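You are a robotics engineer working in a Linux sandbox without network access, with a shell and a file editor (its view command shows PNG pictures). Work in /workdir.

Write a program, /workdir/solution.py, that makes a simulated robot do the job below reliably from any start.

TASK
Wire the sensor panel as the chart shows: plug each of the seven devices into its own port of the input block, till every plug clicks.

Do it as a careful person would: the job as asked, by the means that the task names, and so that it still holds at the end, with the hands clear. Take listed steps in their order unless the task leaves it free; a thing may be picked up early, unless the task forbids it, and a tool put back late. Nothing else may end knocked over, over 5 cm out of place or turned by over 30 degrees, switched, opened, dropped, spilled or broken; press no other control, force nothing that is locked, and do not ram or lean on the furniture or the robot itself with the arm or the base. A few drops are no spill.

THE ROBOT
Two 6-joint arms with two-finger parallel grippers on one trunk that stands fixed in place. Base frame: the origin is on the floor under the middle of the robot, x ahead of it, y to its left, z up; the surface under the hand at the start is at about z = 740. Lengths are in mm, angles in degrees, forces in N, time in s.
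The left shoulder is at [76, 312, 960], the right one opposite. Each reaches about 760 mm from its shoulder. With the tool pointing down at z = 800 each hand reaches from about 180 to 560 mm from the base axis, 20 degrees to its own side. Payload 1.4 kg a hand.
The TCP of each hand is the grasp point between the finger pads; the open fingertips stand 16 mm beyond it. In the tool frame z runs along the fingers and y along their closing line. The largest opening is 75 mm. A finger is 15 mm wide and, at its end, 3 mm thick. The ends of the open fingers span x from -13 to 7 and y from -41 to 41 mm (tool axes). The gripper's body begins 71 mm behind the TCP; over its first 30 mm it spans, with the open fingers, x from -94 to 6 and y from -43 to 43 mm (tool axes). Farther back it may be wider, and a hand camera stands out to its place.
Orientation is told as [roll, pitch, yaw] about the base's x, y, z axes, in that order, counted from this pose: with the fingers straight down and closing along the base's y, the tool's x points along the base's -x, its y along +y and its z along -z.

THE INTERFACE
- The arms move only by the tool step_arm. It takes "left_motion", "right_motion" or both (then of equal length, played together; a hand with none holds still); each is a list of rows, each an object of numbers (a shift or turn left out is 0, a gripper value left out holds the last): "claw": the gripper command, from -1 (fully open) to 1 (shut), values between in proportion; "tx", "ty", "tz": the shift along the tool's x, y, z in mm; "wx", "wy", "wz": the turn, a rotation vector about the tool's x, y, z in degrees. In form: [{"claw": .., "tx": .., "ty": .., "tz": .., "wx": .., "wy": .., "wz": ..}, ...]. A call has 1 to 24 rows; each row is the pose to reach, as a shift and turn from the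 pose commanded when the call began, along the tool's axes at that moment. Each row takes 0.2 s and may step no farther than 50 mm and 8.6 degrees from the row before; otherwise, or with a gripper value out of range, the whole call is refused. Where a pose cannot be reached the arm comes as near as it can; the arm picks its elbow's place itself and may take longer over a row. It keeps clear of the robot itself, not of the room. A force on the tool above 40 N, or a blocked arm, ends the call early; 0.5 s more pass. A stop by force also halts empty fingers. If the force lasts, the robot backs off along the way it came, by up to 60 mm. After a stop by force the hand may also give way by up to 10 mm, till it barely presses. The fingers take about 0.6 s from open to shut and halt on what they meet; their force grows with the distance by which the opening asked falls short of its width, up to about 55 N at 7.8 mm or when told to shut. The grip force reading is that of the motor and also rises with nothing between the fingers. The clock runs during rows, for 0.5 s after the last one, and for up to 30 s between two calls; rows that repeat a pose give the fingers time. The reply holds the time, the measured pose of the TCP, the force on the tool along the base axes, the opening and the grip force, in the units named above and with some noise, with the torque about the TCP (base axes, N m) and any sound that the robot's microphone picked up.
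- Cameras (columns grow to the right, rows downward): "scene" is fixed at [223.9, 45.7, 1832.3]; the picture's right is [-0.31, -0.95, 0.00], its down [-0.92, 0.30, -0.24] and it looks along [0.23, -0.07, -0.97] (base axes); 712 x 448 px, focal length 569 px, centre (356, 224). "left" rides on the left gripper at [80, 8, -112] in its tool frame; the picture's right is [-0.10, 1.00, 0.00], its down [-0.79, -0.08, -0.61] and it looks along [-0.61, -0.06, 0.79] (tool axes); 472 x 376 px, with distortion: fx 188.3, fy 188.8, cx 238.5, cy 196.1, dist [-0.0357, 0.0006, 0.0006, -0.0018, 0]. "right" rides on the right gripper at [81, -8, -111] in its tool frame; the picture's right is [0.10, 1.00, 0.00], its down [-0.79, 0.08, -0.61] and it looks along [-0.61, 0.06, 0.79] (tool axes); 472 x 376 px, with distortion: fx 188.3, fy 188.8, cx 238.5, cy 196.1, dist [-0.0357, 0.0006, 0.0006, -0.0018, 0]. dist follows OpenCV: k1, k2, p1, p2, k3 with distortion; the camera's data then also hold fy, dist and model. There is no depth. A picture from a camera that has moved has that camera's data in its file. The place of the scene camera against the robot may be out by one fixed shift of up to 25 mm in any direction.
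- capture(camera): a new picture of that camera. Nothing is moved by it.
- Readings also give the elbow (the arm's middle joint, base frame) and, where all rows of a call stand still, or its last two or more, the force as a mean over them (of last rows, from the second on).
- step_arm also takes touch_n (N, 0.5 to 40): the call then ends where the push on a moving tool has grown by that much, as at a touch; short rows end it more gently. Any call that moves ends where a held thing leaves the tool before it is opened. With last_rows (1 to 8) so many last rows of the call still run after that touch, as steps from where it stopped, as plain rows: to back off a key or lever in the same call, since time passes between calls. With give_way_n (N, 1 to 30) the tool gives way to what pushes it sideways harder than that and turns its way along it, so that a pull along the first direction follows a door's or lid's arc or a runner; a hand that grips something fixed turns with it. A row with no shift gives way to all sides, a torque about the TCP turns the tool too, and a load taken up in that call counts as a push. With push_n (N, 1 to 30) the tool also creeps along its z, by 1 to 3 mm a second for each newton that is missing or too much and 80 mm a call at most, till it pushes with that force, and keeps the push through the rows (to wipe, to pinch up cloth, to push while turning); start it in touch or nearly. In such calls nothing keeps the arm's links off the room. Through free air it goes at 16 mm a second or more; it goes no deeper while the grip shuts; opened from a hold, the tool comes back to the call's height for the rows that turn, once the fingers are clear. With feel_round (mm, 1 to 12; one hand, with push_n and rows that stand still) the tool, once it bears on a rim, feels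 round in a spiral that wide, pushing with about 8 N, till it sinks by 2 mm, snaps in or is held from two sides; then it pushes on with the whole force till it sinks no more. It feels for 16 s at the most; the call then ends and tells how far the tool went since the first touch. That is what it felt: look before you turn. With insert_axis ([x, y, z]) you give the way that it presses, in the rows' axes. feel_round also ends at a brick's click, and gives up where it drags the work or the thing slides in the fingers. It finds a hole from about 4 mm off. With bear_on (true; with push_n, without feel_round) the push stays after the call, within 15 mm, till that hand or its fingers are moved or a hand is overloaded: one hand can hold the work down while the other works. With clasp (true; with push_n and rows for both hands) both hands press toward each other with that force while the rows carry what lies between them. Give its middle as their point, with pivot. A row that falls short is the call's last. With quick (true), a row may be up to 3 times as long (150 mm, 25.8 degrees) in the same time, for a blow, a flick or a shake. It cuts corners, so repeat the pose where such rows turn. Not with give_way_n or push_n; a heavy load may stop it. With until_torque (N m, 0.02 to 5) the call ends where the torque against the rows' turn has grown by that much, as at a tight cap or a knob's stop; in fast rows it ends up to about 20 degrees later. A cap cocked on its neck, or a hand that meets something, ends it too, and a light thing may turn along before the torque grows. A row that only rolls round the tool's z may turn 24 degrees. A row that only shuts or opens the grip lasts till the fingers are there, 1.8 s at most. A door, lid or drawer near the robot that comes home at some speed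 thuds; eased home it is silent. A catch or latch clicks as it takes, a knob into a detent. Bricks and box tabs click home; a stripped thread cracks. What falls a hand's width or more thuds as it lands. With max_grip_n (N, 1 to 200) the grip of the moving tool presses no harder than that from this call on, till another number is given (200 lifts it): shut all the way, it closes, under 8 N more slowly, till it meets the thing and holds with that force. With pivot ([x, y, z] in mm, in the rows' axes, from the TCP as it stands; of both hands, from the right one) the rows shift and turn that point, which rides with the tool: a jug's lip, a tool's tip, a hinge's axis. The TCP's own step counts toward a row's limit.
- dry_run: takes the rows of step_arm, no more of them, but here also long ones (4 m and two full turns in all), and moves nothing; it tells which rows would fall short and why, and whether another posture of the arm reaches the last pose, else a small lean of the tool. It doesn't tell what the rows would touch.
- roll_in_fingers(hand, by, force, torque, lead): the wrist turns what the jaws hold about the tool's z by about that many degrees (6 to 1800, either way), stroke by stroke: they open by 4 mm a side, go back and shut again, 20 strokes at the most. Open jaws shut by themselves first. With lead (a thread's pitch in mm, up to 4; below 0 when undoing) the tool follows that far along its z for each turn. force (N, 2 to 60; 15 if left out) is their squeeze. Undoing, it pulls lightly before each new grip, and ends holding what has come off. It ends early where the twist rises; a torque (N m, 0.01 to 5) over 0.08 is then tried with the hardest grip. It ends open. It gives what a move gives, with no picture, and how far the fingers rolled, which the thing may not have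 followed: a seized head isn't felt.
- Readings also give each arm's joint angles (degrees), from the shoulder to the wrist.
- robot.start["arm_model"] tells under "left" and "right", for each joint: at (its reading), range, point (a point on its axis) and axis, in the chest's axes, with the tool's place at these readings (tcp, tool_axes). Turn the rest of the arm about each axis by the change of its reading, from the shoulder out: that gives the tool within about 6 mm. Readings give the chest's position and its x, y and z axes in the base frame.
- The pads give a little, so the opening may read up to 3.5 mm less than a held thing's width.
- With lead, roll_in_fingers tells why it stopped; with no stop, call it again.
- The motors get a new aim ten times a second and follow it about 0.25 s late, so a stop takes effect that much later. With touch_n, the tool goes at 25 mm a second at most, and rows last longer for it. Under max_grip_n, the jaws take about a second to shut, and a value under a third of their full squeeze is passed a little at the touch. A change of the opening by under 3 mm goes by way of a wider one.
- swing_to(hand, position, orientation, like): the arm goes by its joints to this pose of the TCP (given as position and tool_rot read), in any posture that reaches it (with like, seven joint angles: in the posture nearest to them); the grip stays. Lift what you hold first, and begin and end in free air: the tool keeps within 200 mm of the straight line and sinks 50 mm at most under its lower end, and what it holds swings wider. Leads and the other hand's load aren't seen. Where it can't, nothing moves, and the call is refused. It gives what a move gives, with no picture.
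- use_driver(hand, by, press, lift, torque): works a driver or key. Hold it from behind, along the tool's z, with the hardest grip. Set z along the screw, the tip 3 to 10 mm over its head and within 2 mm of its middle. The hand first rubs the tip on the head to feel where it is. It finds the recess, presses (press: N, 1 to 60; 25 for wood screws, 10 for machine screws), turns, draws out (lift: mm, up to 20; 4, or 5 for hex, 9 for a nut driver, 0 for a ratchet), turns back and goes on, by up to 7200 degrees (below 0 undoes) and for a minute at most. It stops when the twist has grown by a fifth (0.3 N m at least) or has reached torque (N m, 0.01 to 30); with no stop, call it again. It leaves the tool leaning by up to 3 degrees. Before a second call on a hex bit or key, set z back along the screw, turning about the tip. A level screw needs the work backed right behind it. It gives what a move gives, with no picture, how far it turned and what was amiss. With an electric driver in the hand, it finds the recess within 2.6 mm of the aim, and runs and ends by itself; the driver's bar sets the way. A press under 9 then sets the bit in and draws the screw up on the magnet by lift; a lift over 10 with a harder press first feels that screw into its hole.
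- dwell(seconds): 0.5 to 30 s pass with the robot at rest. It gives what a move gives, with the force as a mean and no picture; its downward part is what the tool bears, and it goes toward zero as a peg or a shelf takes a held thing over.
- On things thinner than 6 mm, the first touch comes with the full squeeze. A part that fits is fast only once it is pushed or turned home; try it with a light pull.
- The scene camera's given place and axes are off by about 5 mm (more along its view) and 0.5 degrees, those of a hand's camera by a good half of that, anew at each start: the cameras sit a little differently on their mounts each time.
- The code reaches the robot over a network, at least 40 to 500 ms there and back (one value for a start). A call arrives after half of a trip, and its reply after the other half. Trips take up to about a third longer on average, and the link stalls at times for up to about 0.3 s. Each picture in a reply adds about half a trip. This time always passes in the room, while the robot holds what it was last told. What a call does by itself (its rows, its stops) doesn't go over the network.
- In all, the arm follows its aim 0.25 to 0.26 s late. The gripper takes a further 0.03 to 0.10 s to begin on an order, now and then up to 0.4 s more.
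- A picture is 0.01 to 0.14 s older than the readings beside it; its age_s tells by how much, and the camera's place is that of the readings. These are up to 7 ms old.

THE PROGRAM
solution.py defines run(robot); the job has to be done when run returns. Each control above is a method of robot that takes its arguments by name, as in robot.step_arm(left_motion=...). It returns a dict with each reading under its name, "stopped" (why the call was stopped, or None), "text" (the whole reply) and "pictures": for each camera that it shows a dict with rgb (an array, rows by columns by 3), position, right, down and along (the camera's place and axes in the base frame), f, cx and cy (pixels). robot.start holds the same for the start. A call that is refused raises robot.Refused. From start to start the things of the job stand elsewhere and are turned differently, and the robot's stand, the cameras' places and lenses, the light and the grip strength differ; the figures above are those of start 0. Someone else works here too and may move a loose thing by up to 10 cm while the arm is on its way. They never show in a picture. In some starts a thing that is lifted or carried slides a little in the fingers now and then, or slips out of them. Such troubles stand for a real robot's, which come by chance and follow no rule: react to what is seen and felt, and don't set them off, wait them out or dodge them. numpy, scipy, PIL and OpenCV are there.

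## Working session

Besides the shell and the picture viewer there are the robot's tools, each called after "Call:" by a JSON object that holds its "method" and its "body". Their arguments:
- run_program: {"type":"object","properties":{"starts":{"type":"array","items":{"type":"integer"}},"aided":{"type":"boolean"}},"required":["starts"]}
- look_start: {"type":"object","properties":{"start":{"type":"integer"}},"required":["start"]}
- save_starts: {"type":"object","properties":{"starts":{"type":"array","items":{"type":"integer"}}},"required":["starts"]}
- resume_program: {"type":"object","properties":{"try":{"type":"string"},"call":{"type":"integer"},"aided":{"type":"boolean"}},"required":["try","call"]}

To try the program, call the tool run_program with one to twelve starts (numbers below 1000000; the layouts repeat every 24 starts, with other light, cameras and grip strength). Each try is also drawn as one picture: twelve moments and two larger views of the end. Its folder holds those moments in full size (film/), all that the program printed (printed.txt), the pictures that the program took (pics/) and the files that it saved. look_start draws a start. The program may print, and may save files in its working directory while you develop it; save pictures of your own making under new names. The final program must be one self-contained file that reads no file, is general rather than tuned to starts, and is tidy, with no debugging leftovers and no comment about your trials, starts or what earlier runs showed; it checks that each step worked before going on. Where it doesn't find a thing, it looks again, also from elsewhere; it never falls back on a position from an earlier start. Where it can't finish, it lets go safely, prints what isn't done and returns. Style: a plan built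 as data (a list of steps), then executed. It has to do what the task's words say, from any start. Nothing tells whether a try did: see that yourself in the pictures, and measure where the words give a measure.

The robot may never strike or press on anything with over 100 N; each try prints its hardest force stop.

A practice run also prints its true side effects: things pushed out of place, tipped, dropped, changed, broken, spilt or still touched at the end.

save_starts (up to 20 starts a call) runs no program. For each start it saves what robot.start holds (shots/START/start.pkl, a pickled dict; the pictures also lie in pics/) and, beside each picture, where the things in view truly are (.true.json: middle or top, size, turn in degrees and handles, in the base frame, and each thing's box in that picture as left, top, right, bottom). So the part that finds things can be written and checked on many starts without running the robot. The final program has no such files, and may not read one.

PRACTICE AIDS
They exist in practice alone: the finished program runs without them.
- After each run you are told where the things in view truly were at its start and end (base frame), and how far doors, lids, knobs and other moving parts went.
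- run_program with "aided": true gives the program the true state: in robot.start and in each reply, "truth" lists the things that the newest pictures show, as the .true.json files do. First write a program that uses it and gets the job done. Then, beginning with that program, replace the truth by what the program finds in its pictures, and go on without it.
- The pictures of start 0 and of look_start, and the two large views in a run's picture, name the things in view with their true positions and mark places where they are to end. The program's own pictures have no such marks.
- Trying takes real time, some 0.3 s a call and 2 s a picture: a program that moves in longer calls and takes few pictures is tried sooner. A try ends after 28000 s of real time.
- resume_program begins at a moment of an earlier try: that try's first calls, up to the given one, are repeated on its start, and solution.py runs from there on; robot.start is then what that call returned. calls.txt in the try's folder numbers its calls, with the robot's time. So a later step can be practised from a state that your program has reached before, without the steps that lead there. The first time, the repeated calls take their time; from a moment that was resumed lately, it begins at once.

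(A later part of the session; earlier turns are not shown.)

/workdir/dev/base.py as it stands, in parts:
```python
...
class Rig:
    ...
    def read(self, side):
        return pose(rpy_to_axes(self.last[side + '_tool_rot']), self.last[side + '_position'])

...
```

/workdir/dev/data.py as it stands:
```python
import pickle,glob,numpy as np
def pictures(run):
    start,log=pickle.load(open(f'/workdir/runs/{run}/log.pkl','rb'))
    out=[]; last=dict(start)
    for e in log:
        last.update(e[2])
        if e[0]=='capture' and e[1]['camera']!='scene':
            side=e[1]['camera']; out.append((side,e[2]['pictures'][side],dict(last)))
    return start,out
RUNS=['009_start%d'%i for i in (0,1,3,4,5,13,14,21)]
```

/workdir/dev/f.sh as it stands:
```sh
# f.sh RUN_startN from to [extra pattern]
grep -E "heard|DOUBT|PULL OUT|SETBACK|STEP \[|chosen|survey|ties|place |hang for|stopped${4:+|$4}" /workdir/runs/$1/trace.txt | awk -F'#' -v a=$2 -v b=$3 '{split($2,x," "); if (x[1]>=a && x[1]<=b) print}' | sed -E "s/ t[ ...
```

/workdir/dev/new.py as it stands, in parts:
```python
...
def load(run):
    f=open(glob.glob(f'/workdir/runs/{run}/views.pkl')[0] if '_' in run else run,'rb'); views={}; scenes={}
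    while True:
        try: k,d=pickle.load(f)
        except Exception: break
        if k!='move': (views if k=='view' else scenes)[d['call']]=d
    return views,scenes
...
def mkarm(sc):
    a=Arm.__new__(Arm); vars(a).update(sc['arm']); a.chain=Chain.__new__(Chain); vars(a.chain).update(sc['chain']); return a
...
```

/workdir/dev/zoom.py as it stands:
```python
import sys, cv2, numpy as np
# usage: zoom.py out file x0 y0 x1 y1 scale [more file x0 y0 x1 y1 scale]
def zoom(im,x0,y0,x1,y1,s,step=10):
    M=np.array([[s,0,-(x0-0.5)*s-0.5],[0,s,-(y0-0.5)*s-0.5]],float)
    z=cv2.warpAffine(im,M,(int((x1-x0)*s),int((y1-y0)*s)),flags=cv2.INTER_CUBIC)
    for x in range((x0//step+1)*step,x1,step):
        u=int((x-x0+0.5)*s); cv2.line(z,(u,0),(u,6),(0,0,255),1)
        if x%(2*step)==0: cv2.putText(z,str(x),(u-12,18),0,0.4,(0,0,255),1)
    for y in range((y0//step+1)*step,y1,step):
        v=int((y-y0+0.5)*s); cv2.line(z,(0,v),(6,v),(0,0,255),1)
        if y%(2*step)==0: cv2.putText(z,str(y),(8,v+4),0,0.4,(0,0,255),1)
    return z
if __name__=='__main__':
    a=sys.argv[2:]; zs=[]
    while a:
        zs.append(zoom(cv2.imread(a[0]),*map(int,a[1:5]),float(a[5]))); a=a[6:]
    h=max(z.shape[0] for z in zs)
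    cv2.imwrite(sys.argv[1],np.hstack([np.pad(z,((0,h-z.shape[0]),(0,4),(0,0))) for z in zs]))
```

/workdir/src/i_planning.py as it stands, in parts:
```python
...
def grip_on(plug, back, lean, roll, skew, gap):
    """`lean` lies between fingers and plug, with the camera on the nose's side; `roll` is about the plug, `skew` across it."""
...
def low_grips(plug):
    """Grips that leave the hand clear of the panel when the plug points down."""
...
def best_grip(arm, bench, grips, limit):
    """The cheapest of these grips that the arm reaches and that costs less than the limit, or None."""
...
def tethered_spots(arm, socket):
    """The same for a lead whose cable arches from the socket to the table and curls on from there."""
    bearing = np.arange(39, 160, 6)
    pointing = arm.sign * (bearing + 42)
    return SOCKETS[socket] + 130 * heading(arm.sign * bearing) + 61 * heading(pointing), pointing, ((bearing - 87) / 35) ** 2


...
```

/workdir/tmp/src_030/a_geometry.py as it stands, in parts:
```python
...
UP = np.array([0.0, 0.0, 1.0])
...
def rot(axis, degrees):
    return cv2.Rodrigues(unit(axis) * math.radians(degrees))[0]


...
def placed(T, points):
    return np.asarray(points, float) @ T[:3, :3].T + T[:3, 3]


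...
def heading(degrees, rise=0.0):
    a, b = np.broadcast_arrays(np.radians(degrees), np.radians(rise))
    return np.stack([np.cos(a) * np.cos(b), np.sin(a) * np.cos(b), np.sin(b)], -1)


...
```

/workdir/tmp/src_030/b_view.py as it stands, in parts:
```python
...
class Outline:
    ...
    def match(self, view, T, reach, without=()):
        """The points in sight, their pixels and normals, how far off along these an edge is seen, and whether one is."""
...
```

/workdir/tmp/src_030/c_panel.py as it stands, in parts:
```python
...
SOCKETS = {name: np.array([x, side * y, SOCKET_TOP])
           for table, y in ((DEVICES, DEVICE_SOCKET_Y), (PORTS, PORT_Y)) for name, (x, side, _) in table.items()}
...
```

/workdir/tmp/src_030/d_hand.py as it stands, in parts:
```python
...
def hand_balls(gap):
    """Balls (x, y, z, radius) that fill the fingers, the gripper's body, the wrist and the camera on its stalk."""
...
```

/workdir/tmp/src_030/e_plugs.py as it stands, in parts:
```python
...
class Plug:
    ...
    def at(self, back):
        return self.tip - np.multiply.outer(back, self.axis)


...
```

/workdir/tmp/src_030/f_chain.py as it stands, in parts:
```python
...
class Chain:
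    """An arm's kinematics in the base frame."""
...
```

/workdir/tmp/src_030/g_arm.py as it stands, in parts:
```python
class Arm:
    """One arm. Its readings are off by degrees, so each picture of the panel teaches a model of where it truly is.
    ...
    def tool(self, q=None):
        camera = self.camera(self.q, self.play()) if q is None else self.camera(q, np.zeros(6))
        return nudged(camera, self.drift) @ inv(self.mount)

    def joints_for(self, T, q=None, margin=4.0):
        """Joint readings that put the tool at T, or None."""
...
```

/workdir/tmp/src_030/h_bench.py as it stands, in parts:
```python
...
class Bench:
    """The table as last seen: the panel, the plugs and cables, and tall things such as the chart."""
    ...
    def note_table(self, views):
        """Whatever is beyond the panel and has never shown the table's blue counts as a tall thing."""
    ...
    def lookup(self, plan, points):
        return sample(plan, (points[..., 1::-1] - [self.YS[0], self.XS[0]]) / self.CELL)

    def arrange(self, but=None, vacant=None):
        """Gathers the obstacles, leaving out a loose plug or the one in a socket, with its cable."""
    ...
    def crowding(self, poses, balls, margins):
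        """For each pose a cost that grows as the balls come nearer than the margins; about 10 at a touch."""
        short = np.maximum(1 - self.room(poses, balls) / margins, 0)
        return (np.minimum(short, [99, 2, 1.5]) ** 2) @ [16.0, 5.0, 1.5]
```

```bash
cd /workdir && cat > tmp/h1.py <<'EOF'
exec(open('/workdir/dev/new.py').read())
def mkbench(scenes,call):
    b=Bench()
    for c,sc in scenes.items():
        if c<=call:
            b.plugged,b.arches,b.seen_bare=list(sc['plugged']),dict(sc['arches']),sc['bare']
            b.loose[1 if sc['side']=='left' else -1]=[Plug(*p,cb) for p,cb in zip(sc['plugs'],sc['cables'])]
    b.note_table([]); b.arrange(); return b
if __name__=='__main__' and len(sys.argv)>1 and sys.argv[0].endswith('h1.py'):
  for run in sys.argv[1:]:
    views,scenes=load(run); c=min(scenes); sc=scenes[c]; arm=mkarm(sc); b=mkbench(scenes,c)
    b.loose[1]=[p for p in b.loose[1] if p.colour!='green']; b.arrange()
    middles,pointing,costs=tethered_spots(arm,'NETWORK'); middles=middles*[1,1,0]+8*UP; axes=heading(pointing)
    print(run)
    for m,a,pt,c0 in list(zip(middles,axes,pointing,costs))[::2]:
        spine=m+np.array([-20,0,25,50])[:,None]*a
        sp=[(b.lookup(b.from_edge,spine)-10).min(),(b.movable.query(spine)[0]-12).min(),b.bendable.query(spine)[0].min()]
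        plug=Plug('green',m+34*a,a); res=[]
        for d in(-30,0,30):
            a2=heading(pt+d); p2=Plug('green',m+34*a2,a2); p2.cable=p2.at(np.arange(54,100,7.0))
            g=best_grip(arm,b,low_grips(p2),50); res.append((round(g.cost),int(g.way[0])) if g else None)
        T=grip_on(plug,34,70,0,0,32).tool; q=arm.joints_for(T,arm.rest,margin=6.0)
        print('  ',m[:2].round(),pt,'c0 %.1f far %.1f'%(c0,(max(m[0],0)/30)**2),np.round(sp),'crowd %.1f'%b.crowding([T],hand_balls(24),[12,16,4])[0],'ik',q is not None,res)
EOF
python3 tmp/h1.py 031_start29 031_start30
```

```text
031_start29
   [183. 270.] 81 c0 1.9 far 37.0 [ 35. 131. 144.] crowd 161.5 ik False [None, None, None]
   [151. 290.] 93 c0 1.1 far 25.2 [ 66. 108. 119.] crowd 73.0 ik False [(2, 63), None, None]
   [115. 303.] 105 c0 0.5 far 14.8 [78. 84. 79.] crowd 8.8 ik False [(3, 63), None, None]
   [ 78. 308.] 117 c0 0.1 far 6.8 [84. 61. 34.] crowd 4.0 ik False [(3, 63), None, None]
   [ 40. 305.] 129 c0 0.0 far 1.8 [84. 42.  6.] crowd 6.0 ik False [(10, 63), (20, 72), None]
   [  4. 295.] 141 c0 0.1 far 0.0 [76. 34.  7.] crowd 4.0 ik False [(5, 72), (10, 77), None]
   [-29. 277.] 153 c0 0.5 far 0.0 [62.  8.  6.] crowd 12.6 ik False [(23, 72), (24, 77), (15, 77)]
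   [-58. 253.] 165 c0 1.1 far 0.0 [42. -4.  7.] crowd 13.2 ik True [(25, 72), (25, 72), (24, 72)]
   [-81. 223.] 177 c0 1.9 far 0.0 [16. -0.  8.] crowd 16.5 ik True [(10, 72), (16, 72), (21, 63)]
   [-97. 189.] 189 c0 2.9 far 0.0 [-10.  26.  11.] crowd 38.1 ik True [None, (45, 67), (28, 67)]
   [-106.  153.] 201 c0 4.2 far 0.0 [-10.  -2.  10.] crowd 61.9 ik True [None, None, None]
031_start30
   [183. 270.] 81 c0 1.9 far 37.0 [ 37. 132. 145.] crowd 23.4 ik False [(5, 63), None, None]
   [151. 290.] 93 c0 1.1 far 25.2 [ 68. 104. 104.] crowd 4.0 ik False [(2, 63), None, None]
   [115. 303.] 105 c0 0.5 far 14.8 [78. 72. 57.] crowd 4.0 ik False [(1, 63), (10, 72), None]
   [ 78. 308.] 117 c0 0.1 far 6.8 [84. 41. 12.] crowd 4.0 ik False [(1, 63), (8, 67), None]
   [ 40. 305.] 129 c0 0.0 far 1.8 [84. 10.  5.] crowd 9.8 ik False [(13, 63), (20, 72), None]
   [  4. 295.] 141 c0 0.1 far 0.0 [76.  6. 10.] crowd 12.1 ik True [(26, 72), (24, 67), (27, 77)]
   [-29. 277.] 153 c0 0.5 far 0.0 [62. -7.  5.] crowd 13.0 ik True [(23, 72), (14, 67), (12, 72)]
   [-58. 253.] 165 c0 1.1 far 0.0 [42. -4. 16.] crowd 14.0 ik True [(25, 72), (20, 67), (18, 63)]
   [-81. 223.] 177 c0 1.9 far 0.0 [16. -4. 13.] crowd 18.1 ik True [(14, 72), (22, 72), (17, 59)]
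   [-97. 189.] 189 c0 2.9 far 0.0 [-10.  -2.  49.] crowd 37.5 ik True [None, (36, 72), (20, 67)]
   [-106.  153.] 201 c0 4.2 far 0.0 [-10.  30.  85.] crowd 57.9 ik True [None, None, None]
```

```bash
cd /workdir && cat > tmp/w1.py <<'EOF'
exec(open('/workdir/dev/new.py').read())
import re
def nums(s): return np.array([float(x) for x in re.findall(r'-?\d+\.?\d*(?:e-?\d+)?',s)])
R=[]
for d in sorted(glob.glob('/workdir/runs/'+sys.argv[1]+'*')):
    f=open(d+'/views.pkl','rb'); views={}; moves={}; chain={}
    while True:
        try: k,x=pickle.load(f)
        except Exception: break
        if k=='view': x.pop('rgb'); views[x['call']]=x
        elif k=='move': moves[x['call']]=x
        else: chain[x['side']]=x['chain']
    for l in open(d+'/trace.txt'):
        m=re.match(r'#(\d+) t\d+ c\d+ +(.*)',l)
        if not m: continue
        c,t=int(m.group(1)),m.group(2)
        if t.startswith('=== STEP ['): sock=re.findall(r"'(.*)'",t)[0]
        if t.startswith('hold gap'): tip=nums(t)[-3:]; k=0
        if t.startswith('before'): n=nums(t); yaw=n[0]; before=n[2:]; cb=c
        if t.startswith('lowered'):
            n=nums(t); v=views[max(x for x in views if x<=cb)]; a=Arm.__new__(Arm); vars(a).update(v['state']); a.chain=Chain.__new__(Chain); vars(a.chain).update(chain[a.side])
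            ms=[moves[x] for x in sorted(moves) if cb<x<=c]; out=[]
            for mv in ms:
                a.q,a.trail=mv['q'],mv['trail']; out.append(rot(UP,-yaw)@(placed(a.tool(),tip)-SOCKETS[sock]))
            R.append((d[-2:],cb,sock,yaw,k,before,out[0],out[-1],n[:3],n[3])); k+=1
pickle.dump(R,open('/workdir/tmp/w1.pkl','wb'))
np.set_printoptions(precision=1)
for name,sel in (('right side',lambda r:r[3]>=45),('left side',lambda r:r[3]<=-45),('right',lambda r:0<r[3]<45),('left',lambda r:-45<r[3]<=0)):
    S=[r for r in R if sel(r) and r[4]==0]
    print(name,len(S),'before',np.mean([r[5] for r in S],0),'down',np.mean([r[6] for r in S],0),np.std([r[6] for r in S],0),'miss',sum(r[8][2]>r[9]-2.3 for r in S))
    if 'side' in name:
        for r in S: print('   ',r[0],r[1],r[2],r[3],r[5],r[6],r[7],r[8],r[9])
EOF
python3 tmp/w1.py 031
```

```text
right side 16 before [-6.5 -0.2  6. ] down [-6.3 -0.9  0.7] [1.3 1.2 1.5] miss 9
    24 677 NEST 80.0 [-6.  -1.3  5.3] [-5.4 -1.9  4.3] [ 4.9 -2.9  4.7] [ 3.9 -4.   4.6] 4.3
    24 744 NEST 75.0 [-6.   0.8  6.5] [-5.5 -0.4  1. ] [ 4.7 -2.4  1.1] [ 4.1 -3.5  0.8] 1.0
    24 810 NEST 75.0 [-5.3  1.8  5.9] [-5.3  0.4  0.7] [ 4.8 -2.1  0.7] [ 4.3 -3.6  0.5] 0.7
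    25 527 NEST 75.0 [-6.7 -0.8  6.2] [-6.1 -1.2  0.2] [ 1.1  0.1 -3.6] [ 0.2  0.3 -3.3] 0.2
    27 671 NEST 75.0 [-5.4 -0.2  8.1] [-6.7 -0.8 -0.4] [ 0.  -0.1 -3.8] [-0.9 -0.1 -3.5] -0.5
    28 760 NEST 75.0 [-5.5 -0.9  6.5] [-7.4 -2.1 -0.1] [ 1.5 -3.4  0.1] [-0.  -3.5 -0.5] -0.1
    28 846 6 45.0 [-6.2 -3.3  6.7] [-4.5 -2.8  1.1] [ 6.6 -4.5  1.5] [ 5.2 -4.8  1.2] 1.1
    28 917 6 55.0 [-7.1 -1.1  4.7] [-7.3 -0.7 -0.1] [ 2.3 -2.7 -0.5] [ 0.8 -3.1  0. ] -0.1
    29 629 NEST 75.0 [-6.5  0.4  5.1] [-3.8 -1.2  4.2] [ 5.9 -2.4  0.7] [ 4.1 -3.9 -0.1] 4.2
    30 796 NEST 80.0 [-5.4 -0.1  7. ] [-6.8  0.5  0.2] [-0.2  0.2 -3.6] [-1.6 -0.2 -3.7] 0.1
    31 578 NEST 80.0 [-8.8  1.8  3. ] [-6.4 -0.7 -0.1] [-0.   0.2 -3.7] [-1.8 -0.4 -3.5] -0.2
    32 544 NEST 75.0 [-6.4  1.3  5.2] [-4.6 -2.8  1.9] [ 4.3 -4.2  0.7] [ 2.7 -6.3  0.2] 1.9
    33 590 NEST 75.0 [-6.8  0.7  6.8] [-7.8 -2.   0.7] [ 2.9 -4.2  0.4] [ 1.2 -6.9 -0.2] 0.7
    33 655 NEST 75.0 [-8.3 -1.4  5.6] [-8.7  0.4 -0.3] [ 2.1 -1.3 -0.8] [ 1.7 -4.1 -0.4] -0.3
    34 660 NEST 75.0 [-4.8  0.2  7.6] [-7.3  1.  -0.7] [-1.1 -0.8 -4.3] [-2.4  0.2 -3.9] -0.7
    35 578 NEST 80.0 [-8.2 -0.5  5.6] [-7.2  0.7 -0.7] [-0.8 -0.9 -4.1] [-1.3 -0.4 -3.2] -0.7
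left side 16 before [-5.8 -0.1  6.7] down [-5.7  1.   0.2] [1.  1.1 1.4] miss 3
    24 381 BIN A -80.0 [-5.8  2.3  7.4] [-7.8  1.6 -0.1] [ 4.   3.3 -0.4] [ 5.   4.7 -0.1] -0.1
    24 514 BIN A -60.0 [-5.6  0.9  6.8] [-4.4  3.6  4.7] [ 4.1 -0.5 -1. ] [ 4.3  0.1 -0.4] 4.7
    24 892 BIN B -55.0 [-7.3 -0.2  5.8] [-3.8  1.4  0.5] [ 1.2  0.2 -2.6] [ 2.3  0.7 -2.3] 0.5
    25 375 BIN A -75.0 [-6.3 -1.6  6.3] [-5.2  0.7  0.5] [ 0.7 -1.  -2.8] [-1.4  0.1 -3.2] 0.5
    26 403 BIN A -90.0 [-5.8 -0.7  5.4] [-6.3  0.3 -0.5] [-1.7 -0.8 -3.4] [-0.5 -0.3 -3.3] -0.5
    27 343 BIN A -75.0 [-6.3  0.6  7.4] [-5.5  0.8  0.1] [-0.4 -0.4 -3.8] [-2.2  0.  -3.2] 0.1
    28 591 BIN A -75.0 [-5.6 -0.6  7.5] [-6.4  1.5  1. ] [-2.4  1.6 -3.9] [-3.2 -0.3 -3.3] 1.0
    28 710 5 -45.0 [-7.5 -0.   6. ] [-6.4 -1.3 -2.1] [ 6.5 -3.2 -2.6] [ 6.5 -3.2 -1.1] -2.0
    29 51 NETWORK -50.0 [-5.  -0.6  7.4] [-5.7  0.7 -0.4] [-3.   0.8 -6.3] [-2.6  0.8 -5.2] -0.4
    29 522 BIN A -75.0 [-4.9  0.1  6.5] [-6.1  0.9 -0.8] [-2.4  0.1 -5.3] [-2.2  0.2 -4.2] -0.8
    30 654 BIN A -75.0 [-4.8 -0.6  7.7] [-5.5  0.  -0.3] [-0.1  0.3 -4.7] [-1.4  0.2 -3.6] -0.3
    31 411 BIN A -75.0 [-7.2 -0.7  4.3] [-5.1  2.4  1.6] [ 0.3 -0.7 -2.6] [-2.1  0.2 -2.3] 1.6
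    32 393 BIN A -65.0 [-5.  -0.4  7.8] [-5.4  1.3  0.1] [-3.1 -0.5 -4.4] [-2.8  0.8 -3.7] 0.1
    33 404 BIN A -70.0 [-4.5  0.7  8.2] [-6.2  0.9 -0.9] [ 5.4  1.1 -1.5] [ 6.8  3.5 -0.4] -0.8
    34 365 BIN A -75.0 [-7.1 -2.   5.4] [-7.1  1.7 -0.6] [-0.1  0.5 -3.6] [-1.8 -0.1 -2.8] -0.5
    35 416 BIN A -75.0 [-4.7  0.9  7.4] [-4.4 -0.5  0.4] [-1.2 -0.3 -3.3] [-3.   0.5 -3.4] 0.4
right 60 before [-6.9 -1.1  5.8] down [-5.7 -0.7  0. ] [1.1 1.2 0.9] miss 8
left 91 before [-7.   0.7  5.7] down [-5.9  0.4 -0.3] [1.  0.9 1.4] miss 5
```

```bash
cd /workdir && g(){ echo "== $1"; awk -F'#' -v a=$2 -v b=$3 '{split($2,x," "); if (x[1]>=a && x[1]<=b) print}' runs/031_start$1/trace.txt | grep -E "held back|hold gap|lowered|lean |pressed|stood|pulled|stopped" | sed -E "s/ t[0-9]+ c[0-9]+ +/ /; s/call step_arm//; s/'//g; s/, /,/g; s/ +/ /g; s/False/-/g" | cut -c1-110; }; g 24 664 711; g 27 560 601; g 34 528 563; g 35 38 66; g 26 270 300
```

```text
== 24
#666 held back 32.4 deep 1.9 side -0.9 lean 58 score 0.75
#669 hold gap 14.3 slide 0.2 score 0.41 tip [28.6 0. 26.8]
#673 hold gap 14.3 slide -0.8 score 0.38 tip [27.9 0. 26.3]
#680 lowered tip [ 3.9 -4. 4.6] rim 4.3
#681 pulled 3 [ 5.7 -2.8 23.6]
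#687 lowered tip [5. 3.4 2.6] rim 5.0
#688 pulled 3 [ 5.8 -2.6 16.9]
#694 lowered tip [-0.7 -0.3 -2.9] rim 0.9
#694 lean 58 surprise -1
#695 pressed 1 - F [-3.7,-1.3,20.6] tip [ -4.3 -1.1 -10.3] -
#696 pressed 1 True F [-10.3,-3.7,25.0] tip [ -1.6 -0.7 -12. ] -
#697 pressed 6 - F [-4.1,-3.3,23.6] tip [ -1.4 -1.2 -11.9] -
#698 pressed 6 True F [-7.6,-3.9,21.0] tip [ -0.3 -1.3 -11.7] -
#702 stood up,lean 47 tip [ 0. -0.1 -6.7] gap 15.2
#704 pressed 3 - F [-5.0,-0.8,27.5] tip [ -2.5 6.3 -18.8] -
#705 right F [-0.6,-2.7,5.6] gap 14.2 [stopped in row 4 (right hand): the arm was blocked; the commanded pose 
#705 pressed 3 True F [-0.6,-2.7,5.6] tip [ 3. 3.3 -9.2] -
#706 pressed 9 - F [-6.7,-1.1,32.5] tip [ -2.3 6.8 -20.3] -
#708 pulled 3 [ 3.6 3.2 -4.5]
#709 pulled 10 [16.9 1. 29.4]
== 27
#562 held back 32.7 deep 2.3 side 0.5 lean 72 score 0.69
#565 hold gap 14.2 slide 0.6 score 0.38 tip [32.4 0. 19.1]
#568 hold gap 14.2 slide -0.7 score 0.33 tip [31.7 0. 18.9]
#573 lowered tip [-2.2 0.5 -4.4] rim -0.4
#576 pulled 3 [ 2.8 1.3 14.6]
#583 lowered tip [ 5.3 -1.5 -2.8] rim -0.1
#583 lean 80 surprise 9
#586 stood up,lean 50 tip [ 0. -2.2 -6.4] gap 15.1
#588 pressed 1 - F [-11.2,8.0,22.6] tip [ -1.4 -4.1 -11.3] -
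#589 pressed 1 True F [-7.0,5.8,22.4] tip [ 6.4 -6.1 -11.6] -
#590 pressed 6 - F [2.0,1.3,13.2] tip [ 8.3 -6.7 -12. ] -
#591 pressed 6 True F [-0.5,-0.3,8.9] tip [ 9.1 -7.2 -11. ] -
#595 stood up,lean 37 tip [ 0. -4.4 -12.6] gap 15.2
#597 pressed 3 - F [-11.2,5.3,28.5] tip [-10.7 -6.5 -33. ] -
#599 pulled 3 [ 6.7 -5.9 -9.9]
#600 pulled 10 [ 23.5 -10.9 27.6]
== 34
#530 held back 32.3 deep 2.0 side 2.0 lean 72 score 0.71
#533 hold gap 14.4 slide 0.2 score 0.38 tip [31.6 0. 19.1]
#536 hold gap 14.3 slide -0.5 score 0.14 tip [31.1 0. 19. ]
#543 lowered tip [-0.9 0.1 -4.3] rim -0.4
#543 lean 72 surprise -2
#546 stood up,lean 57 tip [-0. 0.1 -4.9] gap 15.4
#548 pressed 1 - F [-1.8,3.3,15.4] tip [ -2.2 -0.2 -11.6] -
#549 pressed 1 True F [-7.6,5.3,17.3] tip [ -1.6 0.2 -12.3] -
#550 pressed 6 - F [0.2,1.4,14.9] tip [ -0.7 0. -13.2] -
#551 pressed 6 True F [-2.5,4.1,11.4] tip [ -0.3 -0.9 -12.7] -
#556 stood up,lean 50 tip [-0. 0.3 -7.7] gap 15.3
#558 pressed 3 - F [-7.5,6.2,26.5] tip [ -4.7 -0.6 -18.3] -
#559 pressed 3 True F [-13.6,8.6,31.3] tip [ 0.2 -0.6 -19.5] -
#561 pulled 3 [ 6.5 0.5 -6.7]
#562 pulled 10 [17.1 -1.5 22.8]
== 35
#40 held back 34.0 deep -0.6 side 0.9 lean 58 score 0.66
#43 hold gap 14.1 slide 1.9 score 0.45 tip [30.2 -0. 30.4]
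#47 hold gap 14.4 slide -1.6 score 0.27 tip [28.9 -0. 29.6]
#54 lowered tip [-1.5 0.6 -5.9] rim -0.0
#54 lean 58 surprise -3
#55 pressed 1 - F [-5.4,1.6,17.5] tip [ 2.8 0.1 -10.3] -
#56 pressed 1 True F [-9.9,2.7,15.8] tip [ 2. 1.5 -11.7] -
#57 pressed 6 - F [-5.7,0.7,16.2] tip [ 4.1 0.9 -11.1] -
#58 left F [-2.8,1.6,2.0] gap 14.4 [stopped in row 17 (left hand): the arm was blocked (hand on something outs
#58 pressed 6 True F [-2.8,1.6,2.0] tip [ 7.3 0.7 -7.6] -
#64 stood up,lean 48 tip [ 0. 0.8 -7.1] gap 15.1
#66 pressed 3 - F [-10.2,4.2,26.4] tip [ -5.7 0.7 -22. ] True
== 26
#272 held back 35.6 deep 2.1 side -1.0 lean 61 score 0.68
#275 hold gap 14.2 slide 0.4 score 0.43 tip [32.5 0. 26.6]
#278 hold gap 14.2 slide -0.1 score 0.43 tip [32.4 0. 26.6]
#286 lowered tip [-0.7 0.5 -3.8] rim -0.6
#286 lean 61 surprise -1
#287 pressed 1 - F [-6.4,3.7,17.2] tip [ 1.8 0.3 -9. ] -
#288 pressed 1 True F [-7.4,6.8,17.7] tip [ 1.2 0.4 -10.4] -
#289 pressed 6 - F [-5.7,3.4,17.7] tip [ 2.3 0.1 -10.7] -
#290 left F [-2.6,1.3,1.5] gap 14.2 [stopped in row 17 (left hand): the arm was blocked; the commanded pose is
#290 pressed 6 True F [-2.6,1.3,1.5] tip [ 4. 0.8 -10.1] -
#296 stood up,lean 47 tip [ 0. -0. -10.9] gap 15.1
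#298 pressed 3 - F [-10.3,6.3,28.3] tip [ -3. 2. -22.9] True
```

```bash
cd /workdir; wc -l src/*; cat src/0_head* src/1_job_data* src/a_geometry* src/b_view*
```

```text
   10 src/0_head.py
    6 src/1_job_data.py
   98 src/a_geometry.py
  149 src/b_view.py
   91 src/c_panel.py
   52 src/d_hand.py
  209 src/e_plugs.py
   44 src/f_chain.py
  258 src/g_arm.py
  105 src/h_bench.py
  273 src/i_planning.py
  125 src/j_fitting.py
  425 src/k_job.py
 1845 total
import functools
import itertools
import math
from dataclasses import dataclass, replace

import cv2
import numpy as np
from scipy.spatial import cKDTree
from scipy.spatial.distance import cdist
from scipy.spatial.transform import Rotation

# The chart's rows: device, port. Far ports come first, so that the hand never has to reach past a plugged lead.
WIRING = [('NETWORK', 'NET'), ('SUPPLY', '24 V'), ('BIN B', '1'), ('VACUUM', '2'), ('BIN A', '3'), ('BIN C', '5'), ('NEST', '6')]

LATCHING, UNLATCHING = 'snap', 'pop'        # what the microphone tells
TABLE_Z, TABLE_HALF_WIDTH, AHEAD, MAX_GAP = 740.0, 545.0, 460.0, 75.0


# ---------------------------------------------------------------- geometry

UP = np.array([0.0, 0.0, 1.0])
DOWN_POSE = np.diag([-1.0, 1.0, -1.0])


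def unit(v):
    v = np.asarray(v, float)
    return v / (np.linalg.norm(v, axis=-1, keepdims=True) + 1e-12)


def rot(axis, degrees):
    return cv2.Rodrigues(unit(axis) * math.radians(degrees))[0]


def rotvec(R):
    return Rotation.from_matrix(R).as_rotvec()


def pose(R, p):
    T = np.eye(4)
    T[:3, :3], T[:3, 3] = R, p
    return T


def inv(T):
    return pose(T[:3, :3].T, -T[:3, :3].T @ T[:3, 3])


def placed(T, points):
    return np.asarray(points, float) @ T[:3, :3].T + T[:3, 3]


def shifted(T, by):
    return pose(T[:3, :3], T[:3, 3] + by)


def nudged(T, d):
    """T shifted by d[:3] (mm) and turned about its own origin by d[3:] (radians), in the outer axes."""
    return pose(cv2.Rodrigues(np.asarray(d[3:], float))[0] @ T[:3, :3], T[:3, 3] + d[:3])


def difference(A, B):
    """The nudge that takes A to B."""
    return np.r_[B[:3, 3] - A[:3, 3], rotvec(B[:3, :3] @ A[:3, :3].T)]


def between(A, B, share):
    return nudged(A, share * difference(A, B))


def apart(A, B):
    """Distance (mm) and angle (degrees) between two poses."""
    d = difference(A, B)
    return np.linalg.norm(d[:3]), math.degrees(np.linalg.norm(d[3:]))


def squared_up(columns):
    u, _, vt = np.linalg.svd(np.array(columns, float).T)
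    return u @ vt


def tool_axes(yaw, tilt):
    """At yaw 0 the hand's camera is on the robot's side of the fingers; a positive tilt lowers it."""
    return rot(UP, yaw) @ rot([0, 1, 0], -tilt) @ DOWN_POSE


def glide(A, B, most_mm, most_degrees):
    """Poses from just after A to B. Roll, tilt and yaw change evenly, so the wrist never turns round the back."""
    mm = apart(A, B)[0]
    a, b = Rotation.from_matrix([A[:3, :3] @ DOWN_POSE, B[:3, :3] @ DOWN_POSE]).as_euler('xyz', degrees=True)
    count = max(1, math.ceil(max(mm / most_mm, np.linalg.norm(b - a) / most_degrees)))
    shares = np.arange(1, count + 1)[:, None] / count
    turns = Rotation.from_euler('xyz', a + shares * (b - a), degrees=True).as_matrix() @ DOWN_POSE
    return [pose(R, p) for R, p in zip(turns, A[:3, 3] + shares * (B[:3, 3] - A[:3, 3]))]


def heading(degrees, rise=0.0):
    a, b = np.broadcast_arrays(np.radians(degrees), np.radians(rise))
    return np.stack([np.cos(a) * np.cos(b), np.sin(a) * np.cos(b), np.sin(b)], -1)


def bearing_of(v):
    return math.degrees(math.atan2(v[1], v[0]))


def rise_of(v):
    return math.degrees(math.atan2(v[2], math.hypot(v[0], v[1])))


def grid(*ranges):
    return np.stack(np.meshgrid(*ranges, indexing='ij'), -1).reshape(-1, len(ranges)).astype(float)


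def ramp(value, low, high):
    return np.clip((value - low) / (high - low), 0, 1)


# ---------------------------------------------------------------- pictures

def sample(image, uv):
    flat = uv.reshape(-1, 2).astype(np.float32)
    n = len(flat)
    flat = np.concatenate([flat, np.zeros((1024 - n % 1024, 2), np.float32)]).reshape(-1, 1024, 2)
    out = cv2.remap(image, flat, None, cv2.INTER_LINEAR, borderMode=cv2.BORDER_REPLICATE)
    return out.reshape((-1,) + image.shape[2:])[:n].reshape(uv.shape[:-1] + image.shape[2:])


class View:
    """A picture and the pose T of its camera (camera axes: right, down, along)."""

    def __init__(self, picture):
        self.rgb = np.asarray(picture['rgb'])[:, :, :3].astype(np.float32)
        self.height, self.width = self.rgb.shape[:2]
        self.focus = np.array([picture['f'], picture.get('fy', picture['f'])])
        self.centre = np.array([picture['cx'], picture['cy']])
        self.distortion = [float(k) for k in picture.get('dist', [0] * 5)]
        self.told = pose(squared_up([picture['right'], picture['down'], picture['along']]), picture['position'])
        self.T = self.told
        self.blind = np.zeros((self.height, self.width), bool)
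        r, g, b = np.moveaxis(self.rgb, 2, 0)
        total = r + g + b + 40
        self.channel = {'light': 0.5 * np.log(total), 'yellow': (r + g - 2 * b) / total, 'green': 3 * (g - r) / total}
        table = self.channel['yellow'] < -0.09
        self.table_level = float(np.median(b[table])) if table.sum() > 3000 else None
        self.table_tone = float(np.percentile(self.channel['yellow'][table], 30)) if table.sum() > 3000 else -0.2
        self.tints = {}

    def project(self, points, T=None):
        T = self.T if T is None else T
        Q = (np.asarray(points, float) - T[:3, 3]) @ T[:3, :3]
        z = np.maximum(Q[..., 2], 1e-3)
        x, y = np.clip(Q[..., 0] / z, -2.5, 2.5), np.clip(Q[..., 1] / z, -2.5, 2.5)
        k1, k2, p1, p2, _ = self.distortion
        r2 = np.minimum(x * x + y * y, 6.0)
        g = 1 + k1 * r2 + k2 * r2 * r2
        x, y = x * g + 2 * p1 * x * y + p2 * (r2 + 2 * x * x), y * g + p1 * (r2 + 2 * y * y) + 2 * p2 * x * y
        return np.stack([x, y], -1) * self.focus + self.centre

    def shows(self, uv):
        u, v = np.round(uv[..., 0]).astype(int), np.round(uv[..., 1]).astype(int)
        inside = (u >= 2) & (u < self.width - 2) & (v >= 2) & (v < self.height - 2)
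        return inside & ~self.blind[np.clip(v, 0, self.height - 1), np.clip(u, 0, self.width - 1)]

    def cover(self, bodies, grow, T=None):
        """Mask of the convex bodies (each a set of points), grown by so many pixels."""
        T = self.T if T is None else T
        mask = np.zeros(self.blind.shape, np.uint8)
        for body in bodies:
            uv = self.project(body[(body - T[:3, 3]) @ T[:3, 2] > 5], T)
            if len(uv) > 2:
                cv2.fillConvexPoly(mask, cv2.convexHull(np.round(uv).astype(np.int32)), 1)
        return cv2.dilate(mask, cv2.getStructuringElement(cv2.MORPH_ELLIPSE, (2 * grow + 1,) * 2)) > 0


class Outline:
    """Points on the edges of a known body; a camera's pose is found by laying them on a picture's edges."""

    def __init__(self):
        self.rows, self.boxes = [], []

    def add(self, point, along, out, channel, sign, faces=(UP, -UP), part=''):
        """`sign` is 1 where the channel is higher inside the body, -1 where it is lower, 0 where either may be."""
        self.rows.append((point, along, out, *faces, channel, sign, part))

    def add_box(self, low, high, channel, sign, spacing):
        low, high, eye = np.array(low, float), np.array(high, float), np.eye(3)
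        self.boxes.append((low, high))
        for i, sj, sk in itertools.product(range(3), (-1, 1), (-1, 1)):
            face_j, face_k = sj * eye[(i + 1) % 3], sk * eye[(i + 2) % 3]
            count = round((high[i] - low[i]) / spacing)
            for step in range(1, count):
                point = (low + high) / 2 + (high - low) * ((step / count - 0.5) * eye[i] + (face_j + face_k) / 2)
                self.add(point, eye[i], face_j + face_k, channel, sign, (face_j, face_k))

    def add_dark_disc(self, centre, radius, part=''):
        for out in heading(np.arange(0, 360, 30)):
            self.add(centre + radius * out, np.cross(UP, out), out, 'light', -1, part=part)

    def finish(self):
        (self.point, self.along, self.out, self.face1, self.face2,
         self.channel, self.sign, self.part) = (np.array(column) for column in zip(*self.rows))
        return self

    def distance(self, points):
        """From the body's boxes; below zero inside one."""
        points, nearest = np.ascontiguousarray(points.T, np.float32), np.inf
        for low, high in np.array(self.boxes, np.float32)[..., None]:
            beyond = np.maximum(low - points, points - high)
            nearest = np.minimum(nearest, np.sqrt((np.maximum(beyond, 0) ** 2).sum(0)) + np.minimum(beyond.max(0), 0))
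        return nearest

    def hides(self, eye, points):
        points, hidden = np.ascontiguousarray(points.T, np.float32), False
        per_mm = 1 / (eye[:, None].astype(np.float32) - points + np.float32(1e-4))
        for low, high in np.array(self.boxes, np.float32)[..., None]:
            a, b = (low + 0.3 - points) * per_mm, (high - 0.3 - points) * per_mm
            hidden = hidden | (np.maximum(np.minimum(a, b).max(0), 0) < np.minimum(np.maximum(a, b).min(0), 1))
        return hidden

    def match(self, view, T, reach, without=()):
        """The points in sight, their pixels and normals, how far off along these an edge is seen, and whether one is."""
        ray = unit(T[:3, 3] - self.point)
        f1, f2 = (ray * self.face1).sum(1), (ray * self.face2).sum(1)
        use = np.where(self.sign == 0, np.maximum(f1, f2) > 0.05, (f1 * f2 < 0) & (np.maximum(f1, f2) > 0.2))
        uv = view.project(self.point, T)
        use &= view.shows(uv) & (ray @ T[:3, 2] < -0.3) & ~np.isin(self.part, list(without))
        use[use] = ~self.hides(T[:3, 3], self.point[use])
        index, uv = np.flatnonzero(use), uv[use]
        normal = unit(view.project(self.point[index] + 0.5 * self.along[index], T) - uv)[:, ::-1] * [1, -1]
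        normal *= np.sign(((view.project(self.point[index] + 0.5 * self.out[index], T) - uv) * normal).sum(1))[:, None]
        steps = np.arange(-reach - 1.5, reach + 1.6, 0.5)
        spots = uv[:, None] + normal[:, None] * steps[:, None]
        profile = np.zeros(spots.shape[:2], np.float32)
        for name, image in view.channel.items():
            rows = self.channel[index] == name
            profile[rows] = sample(image, spots[rows])
        drop, sign = profile[:, :-4] - profile[:, 4:], self.sign[index][:, None]
        drop = np.where(sign == 0, np.abs(drop), drop * sign)
        middle = drop[:, 1:-1]
        peak = (middle >= drop[:, :-2]) & (middle > drop[:, 2:]) & (middle > 0.045)
        score = peak * np.sqrt(np.abs(middle)) * (1 - 0.5 * (steps[3:-3] / reach) ** 2)
        i, k = np.arange(len(index)), score.argmax(1)
        a, b, c = drop[i, k], drop[i, k + 1], drop[i, k + 2]
        offset = steps[k + 3] + 0.25 * (a - c) / np.minimum(a - 2 * b + c, -1e-6)
        return index, uv, normal, offset, (score[i, k] > 0) & view.shows(spots[i, k + 3])

    def track(self, view, T, reaches, spread, without=()):
        """The fitted camera pose, the share of edge points that it explains, and its information matrix."""
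        start, prior = T, np.repeat(spread, 3) ** -2.0
        for reach in reaches:
            index, uv, normal, offset, found = self.match(view, T, reach, without)
            if found.sum() < 25:
                return start, 0.0, np.zeros((6, 6))
            points, seen, normal = self.point[index[found]], (uv + normal * offset[:, None])[found], normal[found]
            now = view.project(points, T)
            error = ((seen - now) * normal).sum(1)
            J = np.stack([((view.project(points, nudged(T, d)) - now) * normal).sum(1) for d in np.eye(6) * 1e-4], 1) * 1e4
            moved, step = difference(start, T), np.zeros(6)
            for _ in range(4):
                weight = 0.5 / (1 + ((error - J @ step) / max(0.4, 0.25 * reach)) ** 2) ** 2
                information = J.T @ (J * weight[:, None])
                step = np.linalg.solve(information + np.diag(prior), J.T @ (weight * error) - prior * moved)
            T = nudged(T, step)
        return T, float((np.abs(error - J @ step) < 0.8).sum() / len(index)), information
```

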